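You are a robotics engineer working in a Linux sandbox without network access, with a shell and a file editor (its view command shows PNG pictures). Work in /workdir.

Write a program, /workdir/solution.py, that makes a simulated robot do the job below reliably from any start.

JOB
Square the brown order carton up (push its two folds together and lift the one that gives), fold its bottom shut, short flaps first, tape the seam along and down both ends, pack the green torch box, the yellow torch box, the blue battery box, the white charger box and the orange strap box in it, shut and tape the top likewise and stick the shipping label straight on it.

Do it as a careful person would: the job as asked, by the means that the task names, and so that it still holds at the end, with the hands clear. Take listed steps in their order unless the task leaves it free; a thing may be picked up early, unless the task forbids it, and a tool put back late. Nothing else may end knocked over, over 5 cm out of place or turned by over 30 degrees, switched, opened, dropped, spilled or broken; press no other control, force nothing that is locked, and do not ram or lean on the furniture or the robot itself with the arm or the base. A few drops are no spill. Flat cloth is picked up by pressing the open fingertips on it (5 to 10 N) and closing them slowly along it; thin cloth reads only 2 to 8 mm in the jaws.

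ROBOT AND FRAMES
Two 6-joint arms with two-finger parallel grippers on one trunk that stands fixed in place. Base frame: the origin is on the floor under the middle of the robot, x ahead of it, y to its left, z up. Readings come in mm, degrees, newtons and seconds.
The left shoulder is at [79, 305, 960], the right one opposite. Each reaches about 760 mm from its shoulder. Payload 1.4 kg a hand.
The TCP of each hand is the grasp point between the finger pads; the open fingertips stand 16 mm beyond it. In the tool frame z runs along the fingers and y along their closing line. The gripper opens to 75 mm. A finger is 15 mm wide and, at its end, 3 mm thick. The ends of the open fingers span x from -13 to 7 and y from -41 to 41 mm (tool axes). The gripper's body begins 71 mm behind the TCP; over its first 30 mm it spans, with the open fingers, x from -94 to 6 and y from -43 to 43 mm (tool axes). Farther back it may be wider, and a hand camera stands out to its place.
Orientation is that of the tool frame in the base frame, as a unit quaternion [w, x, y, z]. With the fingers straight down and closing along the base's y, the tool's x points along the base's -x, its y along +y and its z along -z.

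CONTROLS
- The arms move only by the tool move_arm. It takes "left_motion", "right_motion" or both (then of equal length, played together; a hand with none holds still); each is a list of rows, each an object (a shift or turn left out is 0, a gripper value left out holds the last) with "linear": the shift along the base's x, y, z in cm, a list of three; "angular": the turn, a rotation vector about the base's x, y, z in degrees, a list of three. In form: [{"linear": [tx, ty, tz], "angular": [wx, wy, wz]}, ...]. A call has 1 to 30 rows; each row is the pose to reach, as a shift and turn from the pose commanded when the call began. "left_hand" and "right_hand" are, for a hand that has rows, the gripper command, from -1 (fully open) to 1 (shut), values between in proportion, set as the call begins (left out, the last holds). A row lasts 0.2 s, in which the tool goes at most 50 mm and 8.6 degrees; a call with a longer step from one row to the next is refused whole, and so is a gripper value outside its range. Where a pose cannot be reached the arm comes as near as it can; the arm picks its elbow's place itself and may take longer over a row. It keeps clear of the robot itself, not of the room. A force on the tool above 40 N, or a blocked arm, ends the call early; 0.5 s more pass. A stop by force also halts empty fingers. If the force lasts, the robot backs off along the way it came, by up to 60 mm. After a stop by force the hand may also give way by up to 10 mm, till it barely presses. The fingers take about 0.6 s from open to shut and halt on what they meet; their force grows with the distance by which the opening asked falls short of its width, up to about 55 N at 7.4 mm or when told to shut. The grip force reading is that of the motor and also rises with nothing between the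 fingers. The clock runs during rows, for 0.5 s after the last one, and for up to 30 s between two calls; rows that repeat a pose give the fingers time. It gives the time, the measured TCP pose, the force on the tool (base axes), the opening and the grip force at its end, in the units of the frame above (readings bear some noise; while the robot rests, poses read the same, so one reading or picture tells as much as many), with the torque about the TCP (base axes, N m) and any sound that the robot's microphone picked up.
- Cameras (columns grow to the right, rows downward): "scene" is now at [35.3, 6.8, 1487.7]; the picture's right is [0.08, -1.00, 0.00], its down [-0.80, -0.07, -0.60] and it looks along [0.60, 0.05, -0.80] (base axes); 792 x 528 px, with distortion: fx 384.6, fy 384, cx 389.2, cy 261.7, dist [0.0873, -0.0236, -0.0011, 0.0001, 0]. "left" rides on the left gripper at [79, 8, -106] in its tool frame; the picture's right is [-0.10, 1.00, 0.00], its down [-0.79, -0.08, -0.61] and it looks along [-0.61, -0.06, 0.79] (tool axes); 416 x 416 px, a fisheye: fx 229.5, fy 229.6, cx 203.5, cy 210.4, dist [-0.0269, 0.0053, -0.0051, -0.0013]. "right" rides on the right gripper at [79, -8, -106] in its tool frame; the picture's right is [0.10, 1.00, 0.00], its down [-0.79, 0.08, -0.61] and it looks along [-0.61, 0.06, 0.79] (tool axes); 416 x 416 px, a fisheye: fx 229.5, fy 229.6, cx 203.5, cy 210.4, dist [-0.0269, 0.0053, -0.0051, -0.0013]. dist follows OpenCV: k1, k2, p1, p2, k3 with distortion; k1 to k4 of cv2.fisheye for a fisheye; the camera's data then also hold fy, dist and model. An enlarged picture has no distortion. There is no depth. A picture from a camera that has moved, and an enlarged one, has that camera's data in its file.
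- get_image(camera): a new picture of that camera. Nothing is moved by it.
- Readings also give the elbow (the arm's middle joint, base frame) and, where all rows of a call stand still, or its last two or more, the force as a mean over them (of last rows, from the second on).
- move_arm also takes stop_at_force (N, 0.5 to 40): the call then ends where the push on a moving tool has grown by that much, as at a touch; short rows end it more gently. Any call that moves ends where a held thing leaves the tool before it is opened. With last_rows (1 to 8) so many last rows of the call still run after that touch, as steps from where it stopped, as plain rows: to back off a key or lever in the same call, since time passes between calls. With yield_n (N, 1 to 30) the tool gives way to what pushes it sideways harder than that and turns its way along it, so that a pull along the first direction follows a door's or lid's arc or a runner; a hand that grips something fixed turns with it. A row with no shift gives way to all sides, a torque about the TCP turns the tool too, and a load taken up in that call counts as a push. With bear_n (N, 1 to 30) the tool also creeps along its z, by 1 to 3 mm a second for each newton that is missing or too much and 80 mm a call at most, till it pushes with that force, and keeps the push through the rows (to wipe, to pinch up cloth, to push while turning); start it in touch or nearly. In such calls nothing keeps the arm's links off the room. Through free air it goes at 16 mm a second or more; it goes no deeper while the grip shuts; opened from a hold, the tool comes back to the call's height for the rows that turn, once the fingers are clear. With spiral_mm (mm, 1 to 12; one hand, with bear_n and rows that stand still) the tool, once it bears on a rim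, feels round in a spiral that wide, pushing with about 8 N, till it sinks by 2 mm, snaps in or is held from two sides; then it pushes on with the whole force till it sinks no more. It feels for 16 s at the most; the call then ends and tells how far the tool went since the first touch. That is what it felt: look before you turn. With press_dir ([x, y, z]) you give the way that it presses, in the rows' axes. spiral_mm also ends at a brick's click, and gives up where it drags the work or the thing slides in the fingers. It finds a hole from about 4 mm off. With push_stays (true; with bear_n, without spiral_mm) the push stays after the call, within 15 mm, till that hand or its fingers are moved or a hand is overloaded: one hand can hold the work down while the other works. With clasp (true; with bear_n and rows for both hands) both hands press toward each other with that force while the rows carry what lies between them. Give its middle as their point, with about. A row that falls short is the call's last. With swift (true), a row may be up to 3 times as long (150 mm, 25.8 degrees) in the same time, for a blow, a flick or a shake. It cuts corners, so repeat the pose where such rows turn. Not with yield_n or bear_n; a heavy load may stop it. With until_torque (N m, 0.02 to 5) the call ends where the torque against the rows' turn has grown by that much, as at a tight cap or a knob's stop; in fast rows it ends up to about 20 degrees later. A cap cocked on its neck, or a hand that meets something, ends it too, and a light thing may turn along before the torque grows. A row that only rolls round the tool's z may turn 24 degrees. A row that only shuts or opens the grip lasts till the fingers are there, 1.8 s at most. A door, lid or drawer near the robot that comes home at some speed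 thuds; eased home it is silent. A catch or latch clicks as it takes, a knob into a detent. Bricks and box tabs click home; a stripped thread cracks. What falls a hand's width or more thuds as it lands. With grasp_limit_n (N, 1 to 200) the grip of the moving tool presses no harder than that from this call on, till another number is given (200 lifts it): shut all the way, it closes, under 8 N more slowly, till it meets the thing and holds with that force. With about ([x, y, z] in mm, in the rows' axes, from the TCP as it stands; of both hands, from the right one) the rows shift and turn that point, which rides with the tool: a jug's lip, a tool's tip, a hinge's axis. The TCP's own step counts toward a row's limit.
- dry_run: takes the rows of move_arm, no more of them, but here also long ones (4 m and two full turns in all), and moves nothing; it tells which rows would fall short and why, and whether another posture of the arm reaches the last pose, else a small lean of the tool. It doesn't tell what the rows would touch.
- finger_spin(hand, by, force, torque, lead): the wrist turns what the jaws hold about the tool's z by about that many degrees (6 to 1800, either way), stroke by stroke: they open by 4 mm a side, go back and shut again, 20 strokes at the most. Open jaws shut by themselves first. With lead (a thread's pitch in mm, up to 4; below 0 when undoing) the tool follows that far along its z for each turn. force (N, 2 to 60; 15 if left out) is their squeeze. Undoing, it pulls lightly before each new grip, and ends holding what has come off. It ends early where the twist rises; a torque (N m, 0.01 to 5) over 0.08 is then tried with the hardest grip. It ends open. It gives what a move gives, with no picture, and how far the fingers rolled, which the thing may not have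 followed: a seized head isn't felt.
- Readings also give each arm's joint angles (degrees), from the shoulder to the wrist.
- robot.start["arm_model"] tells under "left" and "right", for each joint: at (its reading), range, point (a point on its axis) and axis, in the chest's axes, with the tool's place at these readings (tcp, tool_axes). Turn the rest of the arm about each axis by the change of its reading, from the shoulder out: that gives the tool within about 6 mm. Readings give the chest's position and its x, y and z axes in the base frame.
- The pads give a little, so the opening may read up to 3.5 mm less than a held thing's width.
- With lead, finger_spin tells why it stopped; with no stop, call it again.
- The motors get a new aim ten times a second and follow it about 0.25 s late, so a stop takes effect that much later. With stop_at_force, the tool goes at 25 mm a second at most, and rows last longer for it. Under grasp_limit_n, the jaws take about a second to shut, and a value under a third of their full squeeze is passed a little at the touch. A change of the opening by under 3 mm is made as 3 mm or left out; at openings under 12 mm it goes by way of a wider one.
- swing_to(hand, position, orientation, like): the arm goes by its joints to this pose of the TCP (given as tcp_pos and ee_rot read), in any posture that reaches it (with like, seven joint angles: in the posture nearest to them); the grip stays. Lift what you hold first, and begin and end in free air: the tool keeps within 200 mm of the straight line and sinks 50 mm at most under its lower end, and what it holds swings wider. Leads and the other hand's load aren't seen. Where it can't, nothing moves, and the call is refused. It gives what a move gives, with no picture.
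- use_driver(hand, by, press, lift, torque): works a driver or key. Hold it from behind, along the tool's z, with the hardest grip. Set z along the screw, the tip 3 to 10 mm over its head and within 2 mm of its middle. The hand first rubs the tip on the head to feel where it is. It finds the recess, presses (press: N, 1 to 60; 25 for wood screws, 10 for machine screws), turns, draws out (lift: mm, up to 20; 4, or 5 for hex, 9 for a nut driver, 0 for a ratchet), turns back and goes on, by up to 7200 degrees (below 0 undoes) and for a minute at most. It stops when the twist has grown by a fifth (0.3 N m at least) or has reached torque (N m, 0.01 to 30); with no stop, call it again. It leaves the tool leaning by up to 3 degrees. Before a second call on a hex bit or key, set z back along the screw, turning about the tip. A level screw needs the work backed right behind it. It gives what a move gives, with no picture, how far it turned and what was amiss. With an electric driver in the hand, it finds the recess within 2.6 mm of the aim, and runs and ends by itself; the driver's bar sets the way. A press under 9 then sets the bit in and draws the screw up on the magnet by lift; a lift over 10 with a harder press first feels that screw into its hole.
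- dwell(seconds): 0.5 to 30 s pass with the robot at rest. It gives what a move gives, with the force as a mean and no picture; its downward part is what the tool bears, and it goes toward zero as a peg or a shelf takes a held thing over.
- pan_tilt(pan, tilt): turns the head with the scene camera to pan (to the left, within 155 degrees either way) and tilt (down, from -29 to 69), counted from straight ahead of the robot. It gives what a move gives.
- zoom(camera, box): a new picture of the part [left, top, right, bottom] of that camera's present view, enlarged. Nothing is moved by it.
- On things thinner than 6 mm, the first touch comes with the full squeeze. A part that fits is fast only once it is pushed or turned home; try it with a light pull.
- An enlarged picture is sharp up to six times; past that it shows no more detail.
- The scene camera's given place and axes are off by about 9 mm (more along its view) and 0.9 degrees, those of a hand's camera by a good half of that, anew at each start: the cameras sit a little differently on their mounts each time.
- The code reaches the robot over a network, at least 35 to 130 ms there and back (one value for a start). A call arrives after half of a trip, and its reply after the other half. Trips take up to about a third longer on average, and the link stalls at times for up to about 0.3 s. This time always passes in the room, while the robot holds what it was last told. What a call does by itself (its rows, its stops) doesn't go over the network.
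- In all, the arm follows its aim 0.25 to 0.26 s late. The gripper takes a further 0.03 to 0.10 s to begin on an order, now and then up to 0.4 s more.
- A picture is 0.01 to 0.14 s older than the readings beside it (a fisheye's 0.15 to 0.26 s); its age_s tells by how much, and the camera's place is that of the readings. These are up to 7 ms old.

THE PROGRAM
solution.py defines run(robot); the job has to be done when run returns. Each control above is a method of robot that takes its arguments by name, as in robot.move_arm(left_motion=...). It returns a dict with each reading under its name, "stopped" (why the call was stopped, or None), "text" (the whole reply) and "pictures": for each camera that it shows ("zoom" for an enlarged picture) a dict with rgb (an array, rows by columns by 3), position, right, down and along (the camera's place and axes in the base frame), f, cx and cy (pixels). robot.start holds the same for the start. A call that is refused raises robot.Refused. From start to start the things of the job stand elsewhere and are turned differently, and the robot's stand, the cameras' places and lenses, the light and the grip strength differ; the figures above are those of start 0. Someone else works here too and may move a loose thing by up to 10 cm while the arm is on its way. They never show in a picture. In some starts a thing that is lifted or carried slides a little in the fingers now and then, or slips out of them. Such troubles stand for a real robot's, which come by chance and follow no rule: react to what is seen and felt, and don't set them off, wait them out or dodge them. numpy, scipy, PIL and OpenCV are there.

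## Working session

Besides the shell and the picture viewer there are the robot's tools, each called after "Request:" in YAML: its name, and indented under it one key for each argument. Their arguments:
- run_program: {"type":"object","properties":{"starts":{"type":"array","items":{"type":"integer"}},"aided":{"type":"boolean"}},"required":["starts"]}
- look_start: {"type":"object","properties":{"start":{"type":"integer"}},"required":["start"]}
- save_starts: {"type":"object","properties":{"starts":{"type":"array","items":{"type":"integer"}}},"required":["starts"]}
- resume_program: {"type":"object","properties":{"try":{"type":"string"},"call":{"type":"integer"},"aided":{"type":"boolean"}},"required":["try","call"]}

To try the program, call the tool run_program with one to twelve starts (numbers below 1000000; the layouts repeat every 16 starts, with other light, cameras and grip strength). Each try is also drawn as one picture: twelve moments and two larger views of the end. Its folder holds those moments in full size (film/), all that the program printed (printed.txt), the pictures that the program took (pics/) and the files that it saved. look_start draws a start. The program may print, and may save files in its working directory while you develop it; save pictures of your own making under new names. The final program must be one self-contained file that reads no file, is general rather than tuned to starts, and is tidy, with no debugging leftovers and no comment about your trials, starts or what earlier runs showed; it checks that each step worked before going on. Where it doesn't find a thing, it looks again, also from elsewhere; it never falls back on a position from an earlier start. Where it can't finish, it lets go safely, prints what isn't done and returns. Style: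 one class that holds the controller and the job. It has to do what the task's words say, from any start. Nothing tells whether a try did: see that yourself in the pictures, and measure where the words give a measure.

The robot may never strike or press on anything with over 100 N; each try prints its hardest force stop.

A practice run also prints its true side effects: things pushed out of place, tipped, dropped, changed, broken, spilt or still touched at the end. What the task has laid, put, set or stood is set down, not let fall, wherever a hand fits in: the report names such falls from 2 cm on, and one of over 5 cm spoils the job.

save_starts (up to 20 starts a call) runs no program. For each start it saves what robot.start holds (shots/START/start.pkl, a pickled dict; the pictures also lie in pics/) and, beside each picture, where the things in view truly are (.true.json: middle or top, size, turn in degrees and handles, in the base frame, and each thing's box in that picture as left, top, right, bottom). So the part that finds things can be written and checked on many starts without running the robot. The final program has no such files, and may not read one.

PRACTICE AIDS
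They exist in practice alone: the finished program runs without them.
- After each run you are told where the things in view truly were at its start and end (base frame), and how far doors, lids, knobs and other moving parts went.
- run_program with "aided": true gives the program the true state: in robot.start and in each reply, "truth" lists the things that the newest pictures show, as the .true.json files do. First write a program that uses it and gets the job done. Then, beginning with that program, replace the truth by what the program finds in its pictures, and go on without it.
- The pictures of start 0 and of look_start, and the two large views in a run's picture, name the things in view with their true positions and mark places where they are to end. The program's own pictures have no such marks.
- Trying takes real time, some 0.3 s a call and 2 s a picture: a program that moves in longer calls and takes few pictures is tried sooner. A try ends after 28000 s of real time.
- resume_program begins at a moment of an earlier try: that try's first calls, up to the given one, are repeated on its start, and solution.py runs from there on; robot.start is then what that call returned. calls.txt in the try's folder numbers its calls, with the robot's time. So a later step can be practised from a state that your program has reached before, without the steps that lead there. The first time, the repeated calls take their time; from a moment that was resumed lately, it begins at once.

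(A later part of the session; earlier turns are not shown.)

```bash
cd /workdir; cat src/f_pack.py
```

```text
    # ------------------------------------------------------------ packing

    def plan_grip(self, colour, B, offset, obstacles):
        """The most upright way to take a box at B: the tool's pose, its lean along the box and its opening. None if there is none."""
        size = GOODS[colour]
        opening = min(FULL_OPENING, size[1] + 26)
        tilts = np.linspace(-11, 11, 9)  # jaws that are tilted more only wedge on a box's edges
        options = sorted(itertools.product((0, 180), (0, -7, 7, -14, 14), tilts), key=lambda option: abs(option[1]) + abs(option[2]))
        grips = np.array([B @ pose(R=rot(Z, flip)) @ box_grip(size, offset, lean, tilt) for flip, lean, tilt in options])
        rooms = [self.room('left', poses, obstacles, opening) + 6 for poses in (grips, grips @ pose(-55 * Z))]
        margins = [solve('left', poses)[1] for poses in (shifted(grips, -15 * Z), shifted(grips, 25 * Z) @ pose(-45 * Z))]
        for wanted in (4, 1):
            for T, (_, lean, _), room in zip(grips, options, np.min(rooms + margins, 0)):
                if room > wanted:
                    return T, lean, opening
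        return None

    def neighbours(self, colour):
        """The boxes on the table that are of the same kind: fingers that take a torch box stay above the small ones."""
        return [other for other in (TORCHES if colour in TORCHES else SMALL_GOODS) if other != colour and other in self.solids]

    def clearing_move(self, colour, offset):
        """Which box to slide, and how, to bring a box within reach and leave room for the fingers beside it."""
        B, names = self.poses[colour], self.neighbours(colour)
        inward = unit((LEFT_SHOULDER - B[:3, 3]) * (1, 1, 0))
        reach = next((distance for distance in range(0, 150, 5) if self.plan_grip(colour, shifted(B, distance * inward), offset, [])), 150)
        nearest_x = corners(self.solids['order board'])[0][:, 0].min()
        for distance, name, axis, sign in itertools.product(() if reach else (20, 35, 55, 80), (colour, *names), (0, 1), (1, -1)):
            shift = sign * distance * self.poses[name][:3, axis]
            moved = {**self.poses, name: shifted(self.poses[name], shift)}
            if shift @ inward < -0.3 * distance or moved[name][0, 3] < nearest_x and shift[0] < -10:
                continue
            if gap_to_solids(placed(moved[name], box_beads(GOODS[name])), self.obstacles(name, 'order board'), floor=0) > -6 and self.plan_grip(
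                    colour, moved[colour], offset, [solid(moved[other], (0, 0, 0), np.add(GOODS[other], 8)) for other in names]):
                return name, shift
        return colour, (reach + (12 if reach and colour in TORCHES else 30)) * inward

    def make_way(self, colour, shift):
        """Slide on ahead the boxes that a box's shift would run into, or leave no room for a finger beside."""
        B, distance = self.poses[colour], np.linalg.norm(shift)
        shares = np.linspace(0, 1, int(distance / 4) + 2)
        swept = placed(shifted(B, shares[:, None] * shift), box_beads(GOODS[colour]))
        for other in GOODS:
            if other in self.solids and (self.poses[other] - B)[:3, 3] @ shift > 25 * distance:
                gaps = gap_to_solids(swept, self.solids[other], floor=0)
                tight = gaps < min(gaps[0] - 1, (22 if other in TORCHES else 14) if other in self.neighbours(colour) else 0)
                if tight[:-2].any():
                    self.slide_box(other, (1 - shares[tight.argmax()]) * shift)

    def slide_box(self, colour, shift):
        """Hook the shut fingers behind a box and draw it along. Where they cannot get behind it, they draw it a little by its top."""
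        self.make_way(colour, shift)
        self.see_box(colour)
        B, size, back = self.poses[colour], np.array(GOODS[colour]), -unit(shift)
        edge = np.min(size[:2] / 2 / (np.abs(back @ B[:3, :2]) + 1e-6))
        obstacles, options = self.obstacles(colour, 'order board'), []
        for beyond, slant, side in itertools.product((9, 5, 0, -5, -14), range(20, 72, 4), (1, -1)):
            tip = B[:3, 3] + (edge + beyond) * back + (size[2] / 2 - max(0, beyond) / 2) * Z
            T = at_tip(tip, frame(back * np.tan(np.radians(slant)) - Z, side * np.cross(Z, back)))
            room = self.room('left', np.array([T, shifted(T, 30 * Z), shifted(T, shift / 3)]), obstacles, 0).min()
            options.append((1.5 * min(room, 6) + beyond - 0.1 * slant - 99 * (room < -3), beyond, T, tip))
        merit, beyond, T, tip = max(options, key=lambda option: option[0])
        if merit < -50:
            raise RuntimeError(f'the {colour} box is out of reach')
        distance, press = (np.linalg.norm(shift), -2.2 * Z) if beyond >= 5 else (min(np.linalg.norm(shift), 35), -3.5 * Z)
        self.travel(left=shifted(T, 30 * Z), grip={'left': 0})
        self.go(left=[T, loaded('left', T, (press, tip))], step=10, rest=2)
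        start, pull = self.tool('left'), 0.0
        for _ in range(3):
            lacking = distance + 3 + (self.tool('left') - start)[:3, 3] @ back
            if lacking > 3:
                pull += min(lacking, 25) if pull else lacking
                self.go(left=loaded('left', shifted(T, -pull * back), (press - 2 * back, tip - pull * back)), step=8, rest=2)
        self.go(left=[shifted(T, (5 - distance) * back + height * Z) for height in (0, 50)], step=20)
        self.set_box(colour, shifted(B, -distance * back))
        self.park('left')
        self.see_box(colour)

    def close_on(self, colour, T):
        """Bring the open jaws down round a box and shut them. The height of a small box's grip is felt from what it lies on."""
        size, up = GOODS[colour], -T[:3, 2]
        if colour in TORCHES:
            if self.descend('left', T, 45 * up) > 16:
                return False
        else:
            rise = size[2] - 11 - self.opening['left'] / 2 * abs(T[2, 1])
            higher = self.descend('left', shifted(T, -rise * up), (rise + 35) * up, beyond=12)
            self.go(left=shifted(T, (higher + 2) * up), step=8, rest=2)
        self.grip('left', 0, rest=8, grasp_limit_n=BOX_SQUEEZE)
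        return self.width('left') > min(size) - 6

    def lift_box(self, colour, T, offset, lean):
        """Grip a box with the tool at T and lift it clear. Returns whether the jaws have it."""
        size, opening = GOODS[colour], self.opening['left']
        if self.close_on(colour, T):
            self.box_taken_at = self.tool('left')
            self.go(left=shifted(T, 15 * Z), step=5, rest=3)
            if self.width('left') > min(size) - 6:
                self.load['left'] = placed(inverse(box_grip(size, offset, lean)), box_beads(size))
                self.solids.pop(colour, None)
                self.go(left=shifted(T, 25 * Z) @ pose(-45 * Z), step=15)
                return True
        self.grip('left', opening)
        self.go(left=T @ pose(-55 * Z))
        return False

    def take_box(self, colour, offset):
        """Returns the tool's lean along the box."""
        misses, aimed_at = 0, pose()
        for attempt in range(10):
            for other in self.neighbours(colour) if attempt else ():
                self.see_box(other)
            view = self.see_box(colour)
            B = self.poses[colour]
            plan = self.plan_grip(colour, B, offset, self.obstacles(colour, 'order board', *(SMALL_GOODS if colour in TORCHES else ())))
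            if plan is None:
                self.slide_box(*self.clearing_move(colour, offset))
                continue
            T, lean, opening = plan
            T = shifted(T, (0, 9, -9)[misses % 3] * B[:3, 1])
            self.travel(left=T @ pose(-55 * Z), grip={'left': opening})
            seen_there_again, aimed_at = rows_between(aimed_at, B, 4, 4) < 1, B
            if seen_there_again or not self.box_has_moved(colour, view):
                if self.lift_box(colour, T, offset, lean):
                    return lean
                misses += 1
            self.park('left')
        raise RuntimeError(f'the {colour} box could not be taken')

    def rake(self, top):
        """Draw a torch box in the carton away from its neighbours by the middle of its top, which is given in the floor's frame."""
        floor, tip = self.floor(), top.clip((-15, -46, 0), (15, 46, DEPTH))
        T = floor @ at_tip(tip, rot(X, 0.15 * tip[1]) @ frame(-Z, X))
        shift = floor[:3, :3] @ (-0.6 * top[0], 26 * len(self.packed) - top[1], 0)
        self.enter(T, grip={'left': 0})
        self.descend('left', T, 40 * Z, beyond=16)
        self.go(left=shifted(self.aim['left'], shift + 9 * unit(shift)), step=6, rest=2)
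        self.go(left=shifted(self.tool('left'), 40 * Z), step=15, rest=0)

    def fish_out(self, colour):
        """Take up a torch box that has fallen into the carton. Where it does not show, it lies behind the near wall."""
        misses = 0
        for _ in range(7):
            B, floor, (_, width, height) = self.box_inside(colour), self.floor(), GOODS[colour]
            beside = (WIDTH - CARD - width) / 2
            obstacles = self.solids['carton'] + [solid(floor, (0, -beside, height / 2), (LENGTH, width, height))] * len(self.packed)
            plan = None if B is None else self.plan_grip(colour, B, 0, obstacles)
            if plan is None:
                self.rake(vec(0, beside, height) if B is None else apply(inverse(floor) @ B, height / 2 * Z))
            else:
                T, lean, opening = plan
                T = shifted(T, (0, 8, -8)[misses % 3] * B[:3, 1])
                self.enter(T, grip={'left': opening})
                if self.lift_box(colour, T, 0, lean):
                    self.go(left=self.entry(T)[::-1], step=20)
                    return lean
                misses += 1
            self.leave()
        raise RuntimeError(f'the {colour} box cannot be found or taken up again')

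    def lies_outside(self, colour):
        """Whether a box is still on the table, or has fallen back on it."""
        if colour not in self.solids and self.box_inside(colour) is None:
            with contextlib.suppress(RuntimeError):
                self.see_box(colour)
        return colour in self.solids

    def put_box_back(self):
        T = self.box_taken_at
        self.travel(left=shifted(T, 25 * Z) @ pose(-45 * Z), step=28)
        self.go(left=[shifted(T, 15 * Z), T], step=10, rest=3)
        self.load['left'] = None
        self.grip('left', min(self.width('left') + 16, FULL_OPENING))
        self.go(left=T @ pose(-55 * Z))

    def floor(self):
        """Frame in the middle of the upright carton's floor, with x along the carton and y toward the robot."""
        return level(*self.place, TABLE + 2 * CARD + 0.5) @ pose(R=rot(Z, 90))

    def entry(self, T):
        """The way down between the flaps, in the middle of the carton, toward the tool's pose T."""
        floor = self.floor()
        middle = shifted(T, -0.7 * floor[:3, 1] * (floor[:3, 1] @ (T - floor)[:3, 3]) - T[2, 3] * Z)
        return [within_reach('left', shifted(middle, height * Z), -floor[:3, 0]) for height in (1000, 960, 920, 885)]

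    def enter(self, T, grip=None):
        way = self.entry(T)
        self.travel(left=way[0], grip=grip, step=30)
        self.go(left=way[1:], step=20, rest=0)

    def leave(self):
        self.go(left=self.entry(self.aim['left'])[::-1], step=25)
        self.park('left')

    def roomiest(self, poses):
        """Of the left tool's poses in the carton, the one that keeps the hand and wrist farthest from the flaps."""
        beads = self.beads('left', solve('left', np.array(poses))[0], 45)[:, UPPER_BEADS:]
        high = np.flatnonzero(beads[0, :, 2] > TABLE + DEPTH)
        return poses[gap_to_solids(beads[:, high], self.carton_at()).argmax()]

    def set_in(self, T, beyond, gap):
        """Set the left hand's box down in the carton with the tool at about T, and open the jaws by gap."""
        self.enter(T)
        for shift in (0, 8, -8, 16, -16):
            if self.descend('left', shifted(T, shift * self.floor()[:3, 1]), 72 * Z, beyond) < 12 + beyond:
                self.go(left=shifted(self.aim['left'], -0.6 * min(self.lag('left')[2] + 3, 0) * Z), step=8)
                self.load['left'] = None
                self.grip('left', self.width('left') + gap)
                if self.width('left') < self.opening['left'] - 1.2:
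                    self.grip('left', self.width('left') - 2)
                return
        raise RuntimeError('something is in the way in the carton')

    def push_to_wall(self, side):
        """Feel the top of the torch box just set in, and push it to its wall. Returns the frame of the lane beside it."""
        def fingers(y, z):
            return floor @ at_tip(vec(5, side * y, z), rot(X, -7 * (side < 0)) @ frame(-Z, X))

        floor, (_, width, height) = self.floor(), GOODS['green']
        outward = side * floor[:3, 1]
        self.go(left=shifted(self.aim['left'], 55 * Z), step=15, rest=0)
        self.grip('left', 0, rest=2)
        higher = self.descend('left', fingers(35, height), 28 * Z, beyond=12)
        if abs(higher) > 18:
            raise RuntimeError('the torch box does not lie flat in the carton')
        floor = shifted(floor, higher * Z)
        self.go(left=fingers(35, height + 20), step=15, rest=0)
        for y in (-8, 0, -16, 8):
            if self.descend('left', fingers(y, height - 22), 42 * Z) < 13:
                self.go(left=shifted(self.aim['left'], (40 - y) * outward), step=6, rest=2)
                face = outward @ (apply(self.tool('left'), (0, 0, 12)) - floor[:3, 3]) + 4
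                self.go(left=shifted(self.aim['left'], -20 * outward), step=10, rest=0)
                return shifted(floor, outward * (face - (WIDTH - CARD) / 2 + width))
        raise RuntimeError('the torch boxes lie askew')

    def pack_box(self, colour):
        """The torch boxes go along the walls, blue and white in the lane between them, and orange on top of blue."""
        if colour in self.packed:
            return
        size, lane = GOODS[colour], None
        side = 1 if colour in ('yellow', 'white') else -1
        self.park()
        if colour in TORCHES:
            lean = self.take_box(colour, 0) if self.lies_outside(colour) else self.fish_out(colour)
            self.see_carton()
            hold = box_grip(size, 0, lean, -7 * (side < 0))
            self.set_in(self.roomiest([self.floor() @ pose((x, 35 * side, size[2] / 2)) @ hold for x in range(-25, 26, 5)]), 12, 12)
            self.packed.append(colour)
            lane = self.push_to_wall(side)
        else:
            self.take_box(colour, 18 * side)
            self.see_carton()
            # The fingers thicken upward, so they stop short of the floor in order not to wedge in the lane.
            height = {'blue': 36, 'white': 41, 'orange': 53}[colour]
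            tcp = self.floor() @ self.middle_lane @ pose((23 * side, 0, height))
            self.set_in(self.roomiest([tcp @ pose(R=rot(Y, lean) @ frame(-Z, X)) for lean in range(-12, 13, 2)]), 0, 5)
            self.packed.append(colour)
        self.go(left=shifted(self.aim['left'], 55 * Z), step=15, rest=2)
        if self.lag('left')[2] > 14:
            self.grip('left', max(0, self.width('left') - 6))
        self.leave()
        self.grip('left', 40, rest=1, grasp_limit_n=200)
        self.see_carton()
        if lane is not None:
            self.middle_lane = inverse(self.floor()) @ lane
```

```bash
cd /workdir; cat src/c_sight.py; cat dev/e99.py
```

```text
    # ------------------------------------------------------------ seeing

    def unhidden(self, view, bare=False):
        """Per pixel: 0 where an arm or, unless bare, what it holds is in the way, else 1."""
        clear = np.ones(view['rgb'].shape[:2], np.float32)
        for hand in HANDS:
            beads = self.beads(hand, solve(hand, self.tool(hand))[0], self.width(hand), bare)
            depths = (beads[:, :3] - view['position']) @ view['along']
            beads, depths = beads[depths > 60], depths[depths > 60]
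            for pixel, radius in zip(project(view, beads[:, :3]), view['f'] * (1.15 * beads[:, 3] + 11) / depths):
                cv2.circle(clear, tuple(int(value) for value in pixel.clip(-9000, 9000)), int(radius), 0, -1)
        return clear

    def overview(self):
        """The head's whole view, with its colours worked out and what lies beyond the table masked."""
        view = remounted(self.call('get_image', camera='scene')['pictures']['scene'], self.mount)
        if self.tint is None:
            self.tint = table_tint(view)
        values, unhidden = chroma(view), self.unhidden(view)
        light = table_light(values, self.tint, unhidden)
        self.head = dict(view, size=view['rgb'].shape[1::-1], rgb=None, lights=np.dstack([values[..., 2], light]))
        tiles = corners(solid(pose(), (x, y, TABLE), (130, 200, 0)) for x in range(215, 1020, 130) for y in range(-700, 701, 200))
        return dict(view, tones=tones(values, self.tint, light), unhidden=unhidden * (outline(view, tiles) > 0), print=3)

    def close_up(self, point, radius, bare=False):
        """An enlarged view from the head of what lies within radius of a point, matched to the overview's exposure."""
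        size = np.array(self.head['size'])
        half = radius * self.head['f'] / np.dot(point - self.head['position'], self.head['along'])
        half = np.clip(half, size[1] / 12, size[1] / 2) * size / size[1]
        middle = np.clip(project(self.head, point), half, size - half)
        left, top, right, bottom = box = [int(value) for value in (*(middle - half), *(middle + half))]
        view = halved(remounted(self.call('zoom', camera='scene', box=box)['pictures']['zoom'], self.mount))
        values, unhidden = chroma(view), self.unhidden(view, bare)
        before, light = np.moveaxis(cv2.resize(self.head['lights'][top:bottom, left:right], unhidden.shape[::-1]), -1, 0)
        exposure = np.median((values[..., 2] - before)[unhidden >= unhidden.max()])
        strokes = 3 if view['f'] < 600 else 5  # pixels across printed strokes
        return dict(view, tones=tones(values, self.tint, light + exposure), unhidden=unhidden, print=strokes)

    def calibrate(self):
        views = []
        for pan, tilt in ((-45, 66), (-30, 35), (30, 35), (45, 66), (0, 68), (0, 53)):
            self.call('pan_tilt', pan=pan, tilt=tilt)
            views.append(self.call('get_image', camera='scene')['pictures']['scene'])
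        self.mount = mounting_error(views)

    def search(self, view, scores, model, height, yaws, joined=5):
        """The places (x, y, yaw) at which a model fits patches of its colour, the best first."""
        def cover(place):
            return covered(view, scores, model(*place))

        def fit(place):
            return agreement(view, scores, model(*place))

        def centred(point, yaw):
            moments = cv2.moments(outline(view, sum(model(*point[:2], yaw)[::2], [])) * view['unhidden'])
            middle = on_plane(view, vec(moments['m10'], moments['m01']) / (moments['m00'] + 1), height)
            return vec(*(2 * point - middle)[:2], yaw)

        points = patches(view, scores[0], height, joined)
        behind, beside, _ = apply(inverse(self.poses['card']), points).T
        groups = [sorted((centred(point, yaw) for yaw in yaws), key=cover)[-4:] for point in points[(behind < 0) | (abs(beside) > 260)]]
        found = [max((fitted(view, scores, model, trial, (12, 12, 8), rounds=1) for trial in group), key=cover)
                 for group in sorted(groups, key=lambda group: fit(group[-1]))[-5:]]
        return sorted((place for place in found if fit(place) > 0), key=fit, reverse=True)

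    def locate(self, name, scoring, model, height, radius, yaws, guess=None, joined=5, good=0.6, around=None):
        """A thing's place (x, y, yaw) and a view of it. It is sought at guess, around a point, all over, then with the head turned."""
        def guesses():
            if guess is not None:
                yield guess
            for point in (guess, around):
                if point is not None:
                    view = self.close_up(vec(*point[:2], height), radius + 170)
                    yield from self.search(view, scoring(view), model, height, yaws, joined)[:2]
            for pan in (0, 30, -30):
                if pan:
                    self.call('pan_tilt', pan=pan, tilt=50)
                view = self.overview()
                if pan:
                    self.call('pan_tilt', pan=0, tilt=53)
                    self.overview()
                yield from self.search(view, scoring(view), model, height, yaws, joined)[:3]

        for trial in guesses():
            near = self.close_up(vec(*trial[:2], height), radius)
            scores = scoring(near)
            if trial is guess and in_sight(near, model(*guess)) < 0.25 and covered(near, scores[:1], model(*guess)) > -20:
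                return guess, near
            turns = (0, 180, 30, 210, -30, 150) if len(scores) > 1 else (0,)
            place = max((fitted(near, scores, model, trial + (0, 0, turn), (8, 8, 4)) for turn in turns),
                        key=lambda place: covered(near, scores, model(*place)))
            if agreement(near, scores, model(*place)) > good:
                return place, near
        raise RuntimeError(f'the {name} is not to be seen')

    def known_place(self, name):
        return vec(*self.poses[name][:2, 3], heading(self.poses[name])) if name in self.poses else None

    def body(self, place=None, shear=None):
        """Frame at the middle of the carton's walls, with z toward its upper (or near) end."""
        place = self.place if place is None else place
        if self.lying:
            rise = CARD + WIDTH / 2 * np.sin(np.radians(self.shear if shear is None else shear))
            return level(*place, TABLE + rise) @ pose(R=rot(Y, -90))
        return level(*place, TABLE + DEPTH / 2 + (FLAP if self.lower == OPEN else CARD / 2))

    def carton_at(self, place=None, shear=None, upper=None):
        return carton_solids(self.body(place, shear), self.shear if shear is None else shear,
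                             self.upper if upper is None else upper, self.lower)

    def set_carton(self, place=None, **state):
        self.place = self.place if place is None else np.array(place, float)
        vars(self).update(state)
        self.solids['carton'] = self.carton_at()

    def see_carton(self, with_shear=False):
        """The carton's place, and the angle between its walls as long as that can change."""
        def model(x, y, yaw, shear=self.shear):
            return [corners(self.carton_at((x, y, yaw), shear))]

        def scoring(view):
            flaps = [solid(self.rim(), (15, 0, 55), (WIDTH + 50, LENGTH + 50, 110))] if self.upper == HALF_SHUT else []
            contents = [solid(self.rim(), (0, 0, -35), (WIDTH, LENGTH - 40, 0))] if self.packed else []
            if self.packed and self.upper == SHUT:
                contents = [solid(self.label_place(), (0, 0, 0), (LABEL_SIZE[0] + 50, LABEL_SIZE[1] + 40, 0))]
            score = likeness(view, 'brown') * (outline(view, corners(flaps)) == 0)
            score = np.where(outline(view, corners(self.solids['card'])) > 0, score.clip(-1, 0), score)
            return [np.where(outline(view, corners(contents)) > 0, score.clip(0), score)]

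        (x, y, yaw), view = self.locate('carton', scoring, model, self.body((0, 0, 0))[2, 3], 260, range(-45, 46, 15), self.place,
                                        good=0.3 if self.upper in (BENT, HALF_SHUT) else 0.55)
        place = vec(x, y, wrap(yaw, 180))
        if with_shear or self.shear > 45 and self.lower == OPEN and self.upper in (OPEN, SPLAYED, BENT):
            *place, self.shear = fitted(view, scoring(view), model, vec(*place, self.shear), (5, 5, 2, 4))
        self.set_carton(place)
        return view

    def see_posture(self):
        """Which way up the squared carton is. Its outline hardly tells, but its top is plain, taped or a dark opening."""
        def from_middle():
            return FLAP / 2 * ((self.upper == OPEN) - (self.lower == OPEN)) * self.body()[:3, 2] * (-1, -1, 0)

        try:
            view = self.see_carton()
        except RuntimeError:
            self.lying ^= self.upper == self.lower
            view = self.see_carton()
        middle, before = self.place - from_middle(), (self.lying, self.upper)
        xs, ys = np.meshgrid(np.arange(-65, 66, 5), np.arange(-90, 91, 5))
        top = apply(level(*middle), np.stack([xs, ys, np.full(xs.shape, WIDTH + CARD)], -1))
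        brightness, tape = (sampled(view, image, top)[0] for image in (view['tones'][2], likeness(view, 'tape')))
        other_end = max(self.upper, self.lower)
        if (tape > 0).mean(0).max() > 0.65:
            self.lying, self.upper, self.lower = False, other_end, OPEN
        else:
            self.lying, self.upper, self.lower = np.ptp(np.percentile(brightness, (10, 90))) < 0.55, OPEN, other_end
        if (self.lying, self.upper) != before:
            self.set_carton(middle + from_middle())
            self.see_carton()

    def see_tube(self):
        """The lying carton's place and the angle between its walls."""
        view = self.close_up(vec(*self.place[:2], TABLE + 70), 290)
        scores = [likeness(view, 'brown')]

        def model(x, y, yaw, shear):
            return [corners(self.carton_at((x, y, yaw), np.clip(shear, 2, 135)))]

        x, y, _ = next(iter(patches(view, scores[0], TABLE + 70, 5)), (*self.place[:2], 0))
        found = [fitted(view, scores, model, vec(x, y, self.place[2], shear), (12, 12, 5, 12)) for shear in (5, 50, 90)]
        best = max(found, key=lambda parameters: agreement(view, scores, model(*parameters)))
        self.set_carton(best[:3], shear=float(np.clip(best[3], 2, 135)))
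        if agreement(view, scores, model(*best)) < 0.6:
            self.see_carton()

    def without(self, view, *names):
        """The view with the named things masked."""
        parts = corners(part for name in names for part in self.solids.get(name, ()))
        return dict(view, unhidden=view['unhidden'] * (outline(view, parts) == 0))

    def see_gun(self):
        def scoring(view):
            return [likeness(self.without(view, 'carton'), 'red')]

        place, _ = self.locate('tape gun', scoring, lambda *place: [gun_red_parts(level(*place, GUN_HEIGHT))], GUN_HEIGHT + 20,
                               190, range(0, 360, 15), self.known_place('gun'), joined=25)
        self.set_gun(level(*place, GUN_HEIGHT))

    def set_gun(self, G):
        self.poses['gun'], self.solids['gun'] = G, gun_solids(G)

    def see_label(self):
        def model(*place):
            return [label_parts(level(*place, LABEL_HEIGHT), FLAT)]

        (x, y, yaw), _ = self.locate('label', lambda view: [likeness(view, 'white')], model, LABEL_HEIGHT, 110, range(-45, 46, 15),
                                     self.known_place('label'))
        label = self.poses['label'] = level(x, y, wrap(yaw, 180), LABEL_HEIGHT)
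        self.solids['feeder'] = [solid(label, (26, 0, -38), (114, 116, 76)), solid(label, (0, 0, 0), (*LABEL_SIZE, 2))]

    def resting(self, colour, x, y, yaw):
        """The pose of a box at a place on its board, or beside it."""
        outside = max((max(np.abs(apply(inverse(T), (x, y, 0))[:2]) - half[:2]) for T, half in self.solids.get('order board', [])), default=-99)
        return level(x, y, yaw, np.interp(outside, (-10, 20), (BOARD_TOP, TABLE)) + GOODS[colour][2] / 2)

    def box_model(self, colour):
        return lambda *place: box_layers(self.resting(colour, *place), np.array(GOODS[colour]), self.head['position'])

    def box_scoring(self, colour, glaring=False):
        """Scores a view for a box, leaving out the carton and the boxes in front of it. A glaring top looks white."""
        def distance(name):
            return np.linalg.norm((self.poses[name][:3, 3] - self.head['position'])[:2]) if name in self.poses else np.inf

        def scoring(view):
            view = self.without(view, 'carton', *hiding)
            top, *others = box_scores(view, colour)
            if glaring:
                near_colour = cv2.dilate(likeness(view, colour), np.ones((int(view['f'] / 7),) * 2)) > 0.5
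                top = np.where(near_colour, np.maximum(top, likeness(view, 'white')), top)
            return [top, *others]

        hiding = [name for name in GOODS if name != colour and (glaring or distance(name) < distance(colour) - 30)]
        return scoring

    def see_box(self, colour, glaring=False):
        length, _, height = GOODS[colour]
        others = [self.poses[name][:3, 3] for name in GOODS if name in self.solids]
        try:
            place, view = self.locate(colour + ' box', self.box_scoring(colour, glaring), self.box_model(colour), BOARD_TOP + height / 2,
                                      length / 2 + 50, range(0, 360, 20), self.known_place(colour), good=0.45,
                                      around=np.mean(others, 0) if others else None)
        except RuntimeError:
            if glaring:
                raise
            return self.see_box(colour, glaring=True)
        self.set_box(colour, self.resting(colour, *place))
        return view

    def box_inside(self, colour):
        """The pose of a box that shows on the upright carton's floor, or None."""
        def model(*place):
            return box_layers(level(*place, height), np.array(GOODS[colour]), view['position'])

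        self.see_carton()
        view, height = self.close_up(self.rim()[:3, 3], 170), self.floor()[2, 3] + GOODS[colour][2] / 2
        view['unhidden'] *= outline(view, corners([solid(self.rim(), FLAP * Z, (WIDTH - 12, LENGTH - 12, 0))])) > 0
        scores = box_scores(view, colour)
        for trial in self.search(view, scores, model, height, range(0, 360, 20))[:1]:
            place = max((fitted(view, scores, model, trial + (0, 0, turn), (8, 8, 4)) for turn in (0, 180)),
                        key=lambda place: covered(view, scores, model(*place)))
            if agreement(view, scores, model(*place)) > 0.45:
                return level(*place, height)
        return None

    def box_has_moved(self, colour, before):
        """Whether a box, of which the hand may now hide a part, fits its known place worse than in an earlier view."""
        layers = self.box_model(colour)(*self.known_place(colour))
        now = self.close_up(self.poses[colour][:3, 3], GOODS[colour][0] / 2 + 50)
        fits = [agreement(view, [score * now['unhidden'] for score in self.box_scoring(colour)(view)], layers) for view in (before, now)]
        return fits[1] < fits[0] - 0.25

    def set_box(self, colour, B):
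        self.poses[colour], self.solids[colour] = B, [solid(B, (0, 0, 0), GOODS[colour])]

    def see_card(self):
        def model(*place):
            return [corners([sign_solid(level(*place))])]

        view = self.overview()
        white = [cv2.morphologyEx(likeness(view, 'white'), cv2.MORPH_CLOSE, np.ones((25, 25))) * view['unhidden']]
        trial = max((vec(x, y, 0) for x in range(500, 900, 40) for y in range(-200, 350, 50)), key=lambda place: covered(view, white, model(*place)))
        self.poses['card'] = level(*fitted(view, white, model, trial, (20, 20, 4)))
        self.solids['card'] = [sign_solid(self.poses['card'])]

    def see_scale(self):
        """Correct the head camera's place along its view by the known size of the flat carton."""
        def model(x, y, yaw, nearer):
            return [[part - nearer * view['along'] * (0, 0, 1) for part in corners(self.carton_at((x, y, yaw)))]]

        view = self.see_carton()
        nearer = fitted(view, [likeness(view, 'brown')], model, vec(*self.place, -OUTLINE_GAIN), (3, 3, 1, 8))[3]
        self.mount[2] += np.clip(nearer + OUTLINE_GAIN, -20, 20)
        self.overview()
        self.see_carton()

    def see_boards(self):
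        """The two boards, each of which lies under some of the things."""
        goods = np.mean([self.poses[colour][:2, 3] for colour in GOODS], 0)
        tools = (self.poses['label'][:2, 3] + 2 * self.poses['gun'][:2, 3]) / 3
        for name, size, middle, yaw in (('order board', (210, 320, 8), goods, heading(self.poses['green'])),
                                        ('tools board', (340, 270, 8), tools, heading(self.poses['label']))):
            def model(*place, size=size):
                return [corners([solid(level(*place), (0, 0, 4), size)])]

            near = self.close_up(vec(*middle, TABLE), 260)
            self.poses[name] = level(*fitted(near, [likeness(near, 'slate')], model, vec(*middle, yaw), (25, 25, 4)))
            self.solids[name] = [solid(self.poses[name], (0, 0, 4), size)]

    def survey(self):
        self.travel(PARKED, PARKED, grip={'left': 0, 'right': 0})
        self.calibrate()
        self.see_card()
        self.see_scale()
        self.see_gun()
        self.see_label()
        for colour in 2 * list(GOODS):  # the second time it is known which box hides which
            self.see_box(colour)
        self.see_boards()

def _enter(s,T,grip=None):
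    if s.load['left'] is not None:
        colour=[k for k in GOODS if k not in s.solids and k not in s.packed][-1]; s.dropped=getattr(s,'dropped',[])
        seed=int(s.poses['label'][0,3]*7+s.poses['label'][1,3]*3)%1000; r=np.random.default_rng(seed+len(s.dropped))
        natural=abs(s.poses['label'][0,3]-559)<4 and abs(s.poses['label'][1,3]+421)<4
        if colour not in s.dropped and not natural:
            s.dropped.append(colour); W=s.entry(T)[0]
            if colour in TORCHES:
                W=shifted(W,vec(r.uniform(-22,22),r.uniform(-10,25),0)); W[:3,:3]=rot(Z,r.uniform(-10,10))@W[:3,:3]; s.travel(left=W,step=30)
            else:
                poses=forward('left',s.route('left',solve('left',reachable('left',W))[0],0)); ok=[P for P in poses if P[1,3]>s.place[1]+125+55]
                P=ok[int(r.uniform(.55,1)*(len(ok)-1))]; s.go(left=list(poses[:1])+ok[:[i for i,Q in enumerate(ok) if Q is P][0]+1:8]+[P],step=30)
            s.say('DROP',colour,s.tool('left')[:3,3],loud=True); s.load['left']=None; s.grip('left',75); raise RuntimeError('test drop')
    CartonPacker.enter(s,T,grip)
Dev.enter=_enter
def _inside(s,k):
    B=CartonPacker.box_inside(s,k); s.say('INSIDE',k,None if B is None else (apply(inverse(s.floor()),B[:3,3]),round(wrap(heading(inverse(s.floor())@B),180))),s.box_truth()); return B
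Dev.box_inside=_inside
def main(c):
    for name,step in c.steps():
        if not c.succeeds(name,step,3):
            c.say('GAVE UP',name,loud=True)
            if 'pack' not in name: return
            c.succeeds('let go',c.let_go); k=name.split()[2]; c.solids.pop(k,None); c.packed.append(k)
            if c.middle_lane is None: c.middle_lane=pose()
```

```bash
cd /workdir; ls -d runs/166_*; cat dev/rg.sh; grep -n -E "INSIDE|DROP|GAVE|could not|cannot" runs/166_1017/log.txt runs/166_1026/log.txt runs/166_1016/log.txt runs/166_1029/log.txt 2>/dev/null | cut -c1-260
```

```text
runs/166_start1015
runs/166_start1016
runs/166_start1017
runs/166_start1018
runs/166_start1019
runs/166_start1024
runs/166_start1026
runs/166_start1028
runs/166_start1029
runs/166_start1037
#!/bin/bash
# rg.sh run a b [width] : log of calls a..b
awk -F'[# ]' -v a=$2 -v b=$3 '$2>=a && $2<=b' /workdir/runs/$1*/log.txt | grep -v "get_image" | sed -E 's/<(fold_from|fold_fl|succ|see|locate|main|fold_long)[a-z_]*:[0-9]+//g; s/close_up:[0-9]+//; s/ F \[.*//; s/\.0\b//g; s/(kw|rw) [-0-9.]+ ?//g; s/array//; s/[][(),'"'"']//g; s/  +/ /g' | cut -c1-${4:-140}
```

```bash
cd /workdir; cat src/b_motion.py; cat src/z_end.py
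```

```text
class CartonPacker:
    """The controller and the job. A step that goes wrong raises RuntimeError."""

    def __init__(self, robot):
        self.robot = robot
        self.reading = dict(robot.start)
        self.aim = {hand: self.tool(hand) for hand in HANDS}
        self.drift = dict.fromkeys(HANDS, 0.0)  # how far a commanded pose may be from the aim since rows fell short
        self.opening = {hand: FULL_OPENING for hand in HANDS}
        self.load = {hand: None for hand in HANDS}  # beads of what each hand carries, in its tool frame
        self.sounds = []
        self.random = np.random.default_rng(0)
        self.head = None
        self.mount = np.zeros(6)
        self.tint = None
        self.solids = {'trunk': TRUNK}
        self.poses = {}
        self.gun_grip = None  # the right tool's pose in the gun's frame
        self.roller_error = np.zeros(3)  # how far the held gun's roller is from where the readings put it
        self.droop = dict.fromkeys(HANDS, 0.0)  # how far the fingertips of a hand that points ahead are below the readings
        self.holding_flaps = False
        self.box_taken_at = None  # the left tool's pose there
        self.packed = []
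        self.middle_lane = None  # between the torch boxes, in the carton's frame
        self.touch_height = 0.0  # where the fingers that bring the label meet the carton's top, by the readings
        self.place = None  # the carton's x, y and yaw
        self.lying = True
        self.overhang = 0.0  # how far behind its middle it is clasped once it has failed to tip
        self.shear = 2.0  # angle between its walls
        self.upper = self.lower = OPEN  # its flaps that face up (or the robot), and the others

    # ------------------------------------------------------------ moving

    def call(self, control, **arguments):
        try:
            reply = getattr(self.robot, control)(**arguments)
        except self.robot.Refused as refusal:
            raise RuntimeError(f'{control} was refused: {refusal}') from None
        self.reading.update(reply)
        self.sounds += (reply.get('heard') or '').split(', ')
        return reply

    def tool(self, hand):
        w, x, y, z = self.reading[hand + '_ee_rot']
        return pose(self.reading[hand + '_tcp_pos'], Rotation.from_quat([x, y, z, w]).as_matrix())

    def width(self, hand):
        return self.reading[hand + '_grip_width']

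    def lag(self, hand, point=(0, 0, 16)):
        """How far a point of the tool stays behind its commanded place."""
        return apply(self.aim[hand], point) - apply(self.tool(hand), point)

    def play(self, rows, grip=None, **options):
        """Run rows of poses, given by hand, with the grippers set to the given openings."""
        self.opening.update(grip or {})
        for snags in range(8):
            before = self.aim
            trouble, rows = self.send(rows, grip or {}, options)
            if not trouble:
                return
            hand = 'left' if '(left hand)' in trouble else 'right'
            if 'left the tool' not in trouble:
                break
            if self.load[hand] is not None:
                self.call('dwell', seconds=1.5)
                if self.width(hand) < 12:
                    self.load[hand] = None
                break
            # Nothing was meant to be held: the jaws only came free of something that they touched.
            if snags:
                grip = {**(grip or {}), hand: min(self.opening[hand] + 3, FULL_OPENING)}
                self.opening.update(grip)
            lags = sum(np.linalg.norm(np.array(poses[:30])[:, :3, 3] - self.aim[hand][:3, 3], axis=1) for hand, poses in rows.items())
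            rows = self.rows_through({**{hand: [T] for hand, T in before.items()}, **{hand: poses[lags.argmin():] for hand, poses in rows.items()}})
        raise RuntimeError(trouble)

    def send(self, rows, grip, options):
        """Returns what stopped the rows, if anything did, and the rows from that call on."""
        while any(rows.values()):
            arguments = {hand + '_hand': float(1 - 2 * opening / FULL_OPENING) for hand, opening in grip.items()}
            for hand, poses in rows.items():
                A = self.aim[hand]
                arguments[hand + '_motion'] = [
                    {'linear': ((T[:3, 3] - A[:3, 3]) / 10).tolist(), 'angular': to_rotvec(T[:3, :3] @ A[:3, :3].T).tolist()}
                    for T in poses[:30]]
            reply = self.call('move_arm', **arguments, **options)
            shortfalls, done = re.findall(r'(left|right) hand out of reach.*?row (\d+).*?short by ([\d.]+) mm', reply['text']), 30
            for hand, row, distance in shortfalls:
                self.drift[hand] += float(distance) + 1
                done = min(done, int(row))
            untouched = f"row {len(rows.get('right', ())[:30])} (right hand): the arm was blocked;"
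            if self.load['right'] is not None and untouched in (reply['stopped'] or ''):
                self.drift = dict.fromkeys(HANDS, 1.0)  # all rows ran and no contact is told of: that is the sag under the gun
            elif reply['stopped'] or shortfalls and max(self.drift.values()) > 30:
                self.aim, self.drift = {hand: self.tool(hand) for hand in HANDS}, dict.fromkeys(HANDS, 1.0)
                self.anchor(*HANDS)
                return reply['stopped'] or 'an arm cannot go where it should', rows
            self.aim = {**self.aim, **{hand: poses[:done][-1] for hand, poses in rows.items()}}
            rows = {hand: poses[done:] for hand, poses in rows.items()}
            if not shortfalls:
                self.anchor(*HANDS if reply['stopped'] else rows)
        return None, rows

    def anchor(self, *hands):
        """Rows are relative, so where the robot's commanded pose has drifted from the aim, this brings it back."""
        for hand in filter(self.drift.get, hands):
            x, y, z, w = Rotation.from_matrix(self.aim[hand][:3, :3]).as_quat().tolist()
            with contextlib.suppress(RuntimeError):
                self.call('swing_to', hand=hand, position=self.aim[hand][:3, 3].tolist(), orientation=[w, x, y, z],
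                          like=self.reading[hand + '_joint angles'])
                self.drift[hand] = 0.0

    def rows_through(self, ways, step=35.0, turn=7.0):
        """Rows that lead straight through each hand's list of poses; step and turn limit a row."""
        rows, at = {hand: [] for hand in ways}, self.aim
        for index in range(max(map(len, ways.values()))):
            to = {hand: reachable(hand, way[min(index, len(way) - 1)]) for hand, way in ways.items()}
            count = max(1, int(np.ceil(max(rows_between(at[hand], to[hand], step, turn) for hand in ways) - 1e-6)))
            for hand in ways:
                rows[hand] += [reachable(hand, blend(at[hand], to[hand], (row + 1) / count)) for row in range(count)]
            at = to
        return rows

    def go(self, left=None, right=None, step=35.0, turn=7.0, rest=1, grip=None):
        """Move through one pose or a list of poses for each hand, then rest for some rows."""
        ways = {hand: way if isinstance(way, list) else [way] for hand, way in zip(HANDS, (left, right)) if way is not None}
        self.play({hand: poses + poses[-1:] * rest for hand, poses in self.rows_through(ways, step, turn).items()}, grip)

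    def go_both(self, pairs, **options):
        self.go(*([pair[hand] for pair in pairs] for hand in HANDS), **options)

    def grip(self, hand, opening, rest=4, **options):
        self.play({hand: [self.aim[hand]] * rest}, {hand: opening}, **options)

    def descend(self, hand, T, above, beyond=0.0):
        """Come down on a pose from `above` it, making up for the arm's sag. Returns how much higher the tool came to rest."""
        self.go(**{hand: shifted(T, above)}, step=20, rest=2)
        sag = self.lag(hand).clip(-15, 15)
        for shift in (above / 2, -beyond * unit(above)):
            self.go(**{hand: shifted(T, sag + shift)}, step=12, rest=2)
            if (self.lag(hand) - sag)[2] < -9:
                break
        return (self.tool(hand) - T)[2, 3]

    def feel_down(self, poses, step=3.0):
        """Lower the hands step by step about the given poses until they touch. Returns how much higher each one did."""
        self.go(**{hand: shifted(T, 3 * step * Z) for hand, T in poses.items()}, step=12, rest=3)
        sag = {hand: self.lag(hand)[2] for hand in poses}
        for height in step * np.arange(2, -6, -1):
            free = [hand for hand in poses if self.lag(hand)[2] > sag[hand] - 0.84 * step]
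            if free:
                self.go(**{hand: shifted(poses[hand], height * Z) for hand in free}, rest=2)
        return {hand: Z * (self.tool(hand) - T)[2, 3] for hand, T in poses.items()}

    def beads(self, hand, q=None, opening=None, bare=False):
        """An arm with its hand and, unless bare, its load as beads, at joint angles (or a stack of them)."""
        q = solve(hand, self.aim[hand])[0] if q is None else q
        parts = hand_beads(hand, max(self.opening[hand], self.width(hand)) if opening is None else opening)
        if self.load[hand] is not None and not bare:
            parts = np.vstack([parts, self.load[hand]])
        return np.concatenate([placed(T, beads) for T, beads in zip(links(hand, q), (*LINK_BEADS, parts))], -2)

    def obstacles(self, *ignored):
        return [part for name, parts in self.solids.items() if name not in ignored for part in parts]

    def room(self, hand, poses, obstacles, opening=None):
        """Clearance from the obstacles at each pose, cut down where a joint is near its limit."""
        q, margin = solve(hand, poses)
        return np.minimum(gap_to_solids(self.beads(hand, q, opening)[..., UPPER_BEADS:, :], obstacles), 4 * margin - 8)

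    def route(self, hand, goal, opening):
        """Joint angles along a smooth way to goal that keeps clear of all that is known and of the other arm."""
        start = solve(hand, self.aim[hand])[0]
        obstacles, other = self.obstacles(), self.beads(OTHER[hand])
        sag = vec(0, 0, 0 if self.load[hand] is None else LOAD_SAG[hand], 0)
        coarse, fine = (0.5 - 0.5 * np.cos(np.linspace(0, np.pi, count)) for count in (28, 161))

        def way(bends, t):
            t = t[:, None]
            q = start + (goal - start) * t + 3 * t * (1 - t) * ((1 - t) * bends[..., None, :6] + t * bends[..., None, 6:])
            return q.clip(np.minimum(JOINT_LOW + 4, np.minimum(start, goal)), np.maximum(JOINT_HIGH - 4, np.maximum(start, goal)))

        def gaps(q):
            beads = self.beads(hand, q, max(opening, self.width(hand)))
            solved, margin = solve(hand, forward(hand, q))
            unsound = (np.abs(solved - q).max(-1) > 1) | (margin < 0)
            return np.minimum(gap_to_solids(beads[..., UPPER_BEADS:, :] - sag, obstacles), gap_to_beads(beads, other) - 20) - 60 * unsound

        ends = gaps(np.array([start, goal]))
        wanted = np.minimum(40, np.minimum(ends[0] + 120 * coarse, ends[1] + 120 * (1 - coarse)))

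        def lacks(bends):
            return np.concatenate([(wanted - gaps(way(bends, coarse))).clip(0), 0.12 * bends], -1)

        def slopes(bends):
            values = lacks(bends + np.vstack([np.zeros(12), np.eye(12)]))
            return (values[1:] - values[0]).T

        best, best_lack = np.zeros(12), np.inf
        for attempt in range(6):
            trials = 12.0 * attempt * self.random.normal(size=(40 if attempt else 1, 12))
            bends = trials[(lacks(trials) ** 2).sum(1).argmin()]
            bends = least_squares(lambda change: lacks(bends + change), np.zeros(12), lambda change: slopes(bends + change),
                                  x_scale=15, max_nfev=14, ftol=0.01).x + bends
            lack = lacks(bends)[:-12].max()
            if lack < best_lack:
                best, best_lack = bends, lack
            if best_lack < 8 + 3 * attempt:
                break
        if gaps(way(best, fine)).min() < min(ends.min() - 5, 5):
            raise RuntimeError(f'the {hand} arm has no free way')
        return way(best, fine)

    def travel(self, left=None, right=None, grip=None, step=38.0):
        """Take one arm after the other through free air to a pose, or to joint angles."""
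        for hand, goal in zip(HANDS, (left, right)):
            if goal is None:
                continue
            if goal.ndim == 2:
                goal, _ = solve(hand, reachable(hand, goal))
            opening = (grip or {}).get(hand, self.opening[hand])
            poses = forward(hand, self.route(hand, goal, opening))
            done = np.cumsum([0] + [rows_between(A, B, step, step / 5.5) for A, B in zip(poses, poses[1:])])
            if done[-1] > 0.02 or opening != self.opening[hand]:
                rows = list(poses[np.searchsorted(done, np.linspace(0, done[-1], int(done[-1]) + 2)[1:-1])]) + [poses[-1]]
                self.go(**{hand: rows}, step=48, turn=8.4, grip={hand: opening} if grip and hand in grip else None)

    def back_off(self, hand):
        """Stop pushing, and leave what the hand is near by the straight way that gains the most room."""
        T = self.tool(hand)
        directions = (Z, -T[:3, 2], Z - T[:3, 2], Z + SIDE[hand] * Y, Z - X, Z - SIDE[hand] * Y, SIDE[hand] * Y)
        ways = np.array([[shifted(T, distance * unit(direction)) for distance in (0, 10, 25, 45, 70, 100)] for direction in directions])
        rooms = np.minimum(self.room(hand, ways, self.obstacles()), 30)
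        best = rooms.sum(1).argmax()
        self.go(**{hand: list(ways[best, :rooms[best].argmax() + 1])}, step=12)

    def park(self, *hands):
        self.travel(**{hand: PARKED for hand in hands or HANDS})

    def steps(self):
        return [('find the things', self.survey),
                ('lay the tape gun ready', self.lay_gun_ready),
                ('square the carton up', self.square_up),
                ('stand it bottom up', self.stand_carton),
                ('fold the bottom shut', self.fold_flaps),
                ('tape the bottom', self.tape_seam),
                ('turn it upright', functools.partial(self.stand_carton, prefer_y=70)),
                *((f'pack the {colour} box', functools.partial(self.pack_box, colour)) for colour in GOODS),
                ('fold the top shut', self.fold_flaps),
                ('tape the top', self.tape_seam),
                ('put the tape gun back', self.put_gun_back),
                ('lay the label on the carton', self.lay_label),
                ('rub the label down', self.rub_label)]

    def let_go(self):
        """Take the hands off, put down what they still hold and park them. A hand that holds untaped flaps shut stays."""
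        hands = ('right',) if self.holding_flaps else HANDS
        for hand in hands:
            self.back_off(hand)
        if self.load['left'] is not None:
            self.put_box_back()
        if self.load['right'] is not None and 'gun' not in self.solids:
            if not self.holding_flaps:
                self.travel(left=ALOFT)
            self.lay_gun(self.poses['gun ready'])
        self.park(*hands)

    def succeeds(self, name, step, tries=4):
        for attempt in range(tries):
            try:
                if attempt:
                    self.let_go()
                    self.overview()
                step()
                return True
            except RuntimeError as trouble:
                print(f'Trouble in trying to {name}: {trouble}')
        return False

    def work(self):
        steps = self.steps()
        for index, (name, step) in enumerate(steps):
            if not self.succeeds(name, step):
                self.holding_flaps = False
                self.succeeds('let go', self.let_go)
                print('Not done:', '; '.join(name for name, _ in steps[index:]))
                return
        print('The carton is packed, taped and labelled.')


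def run(robot):
    CartonPacker(robot).work()
```

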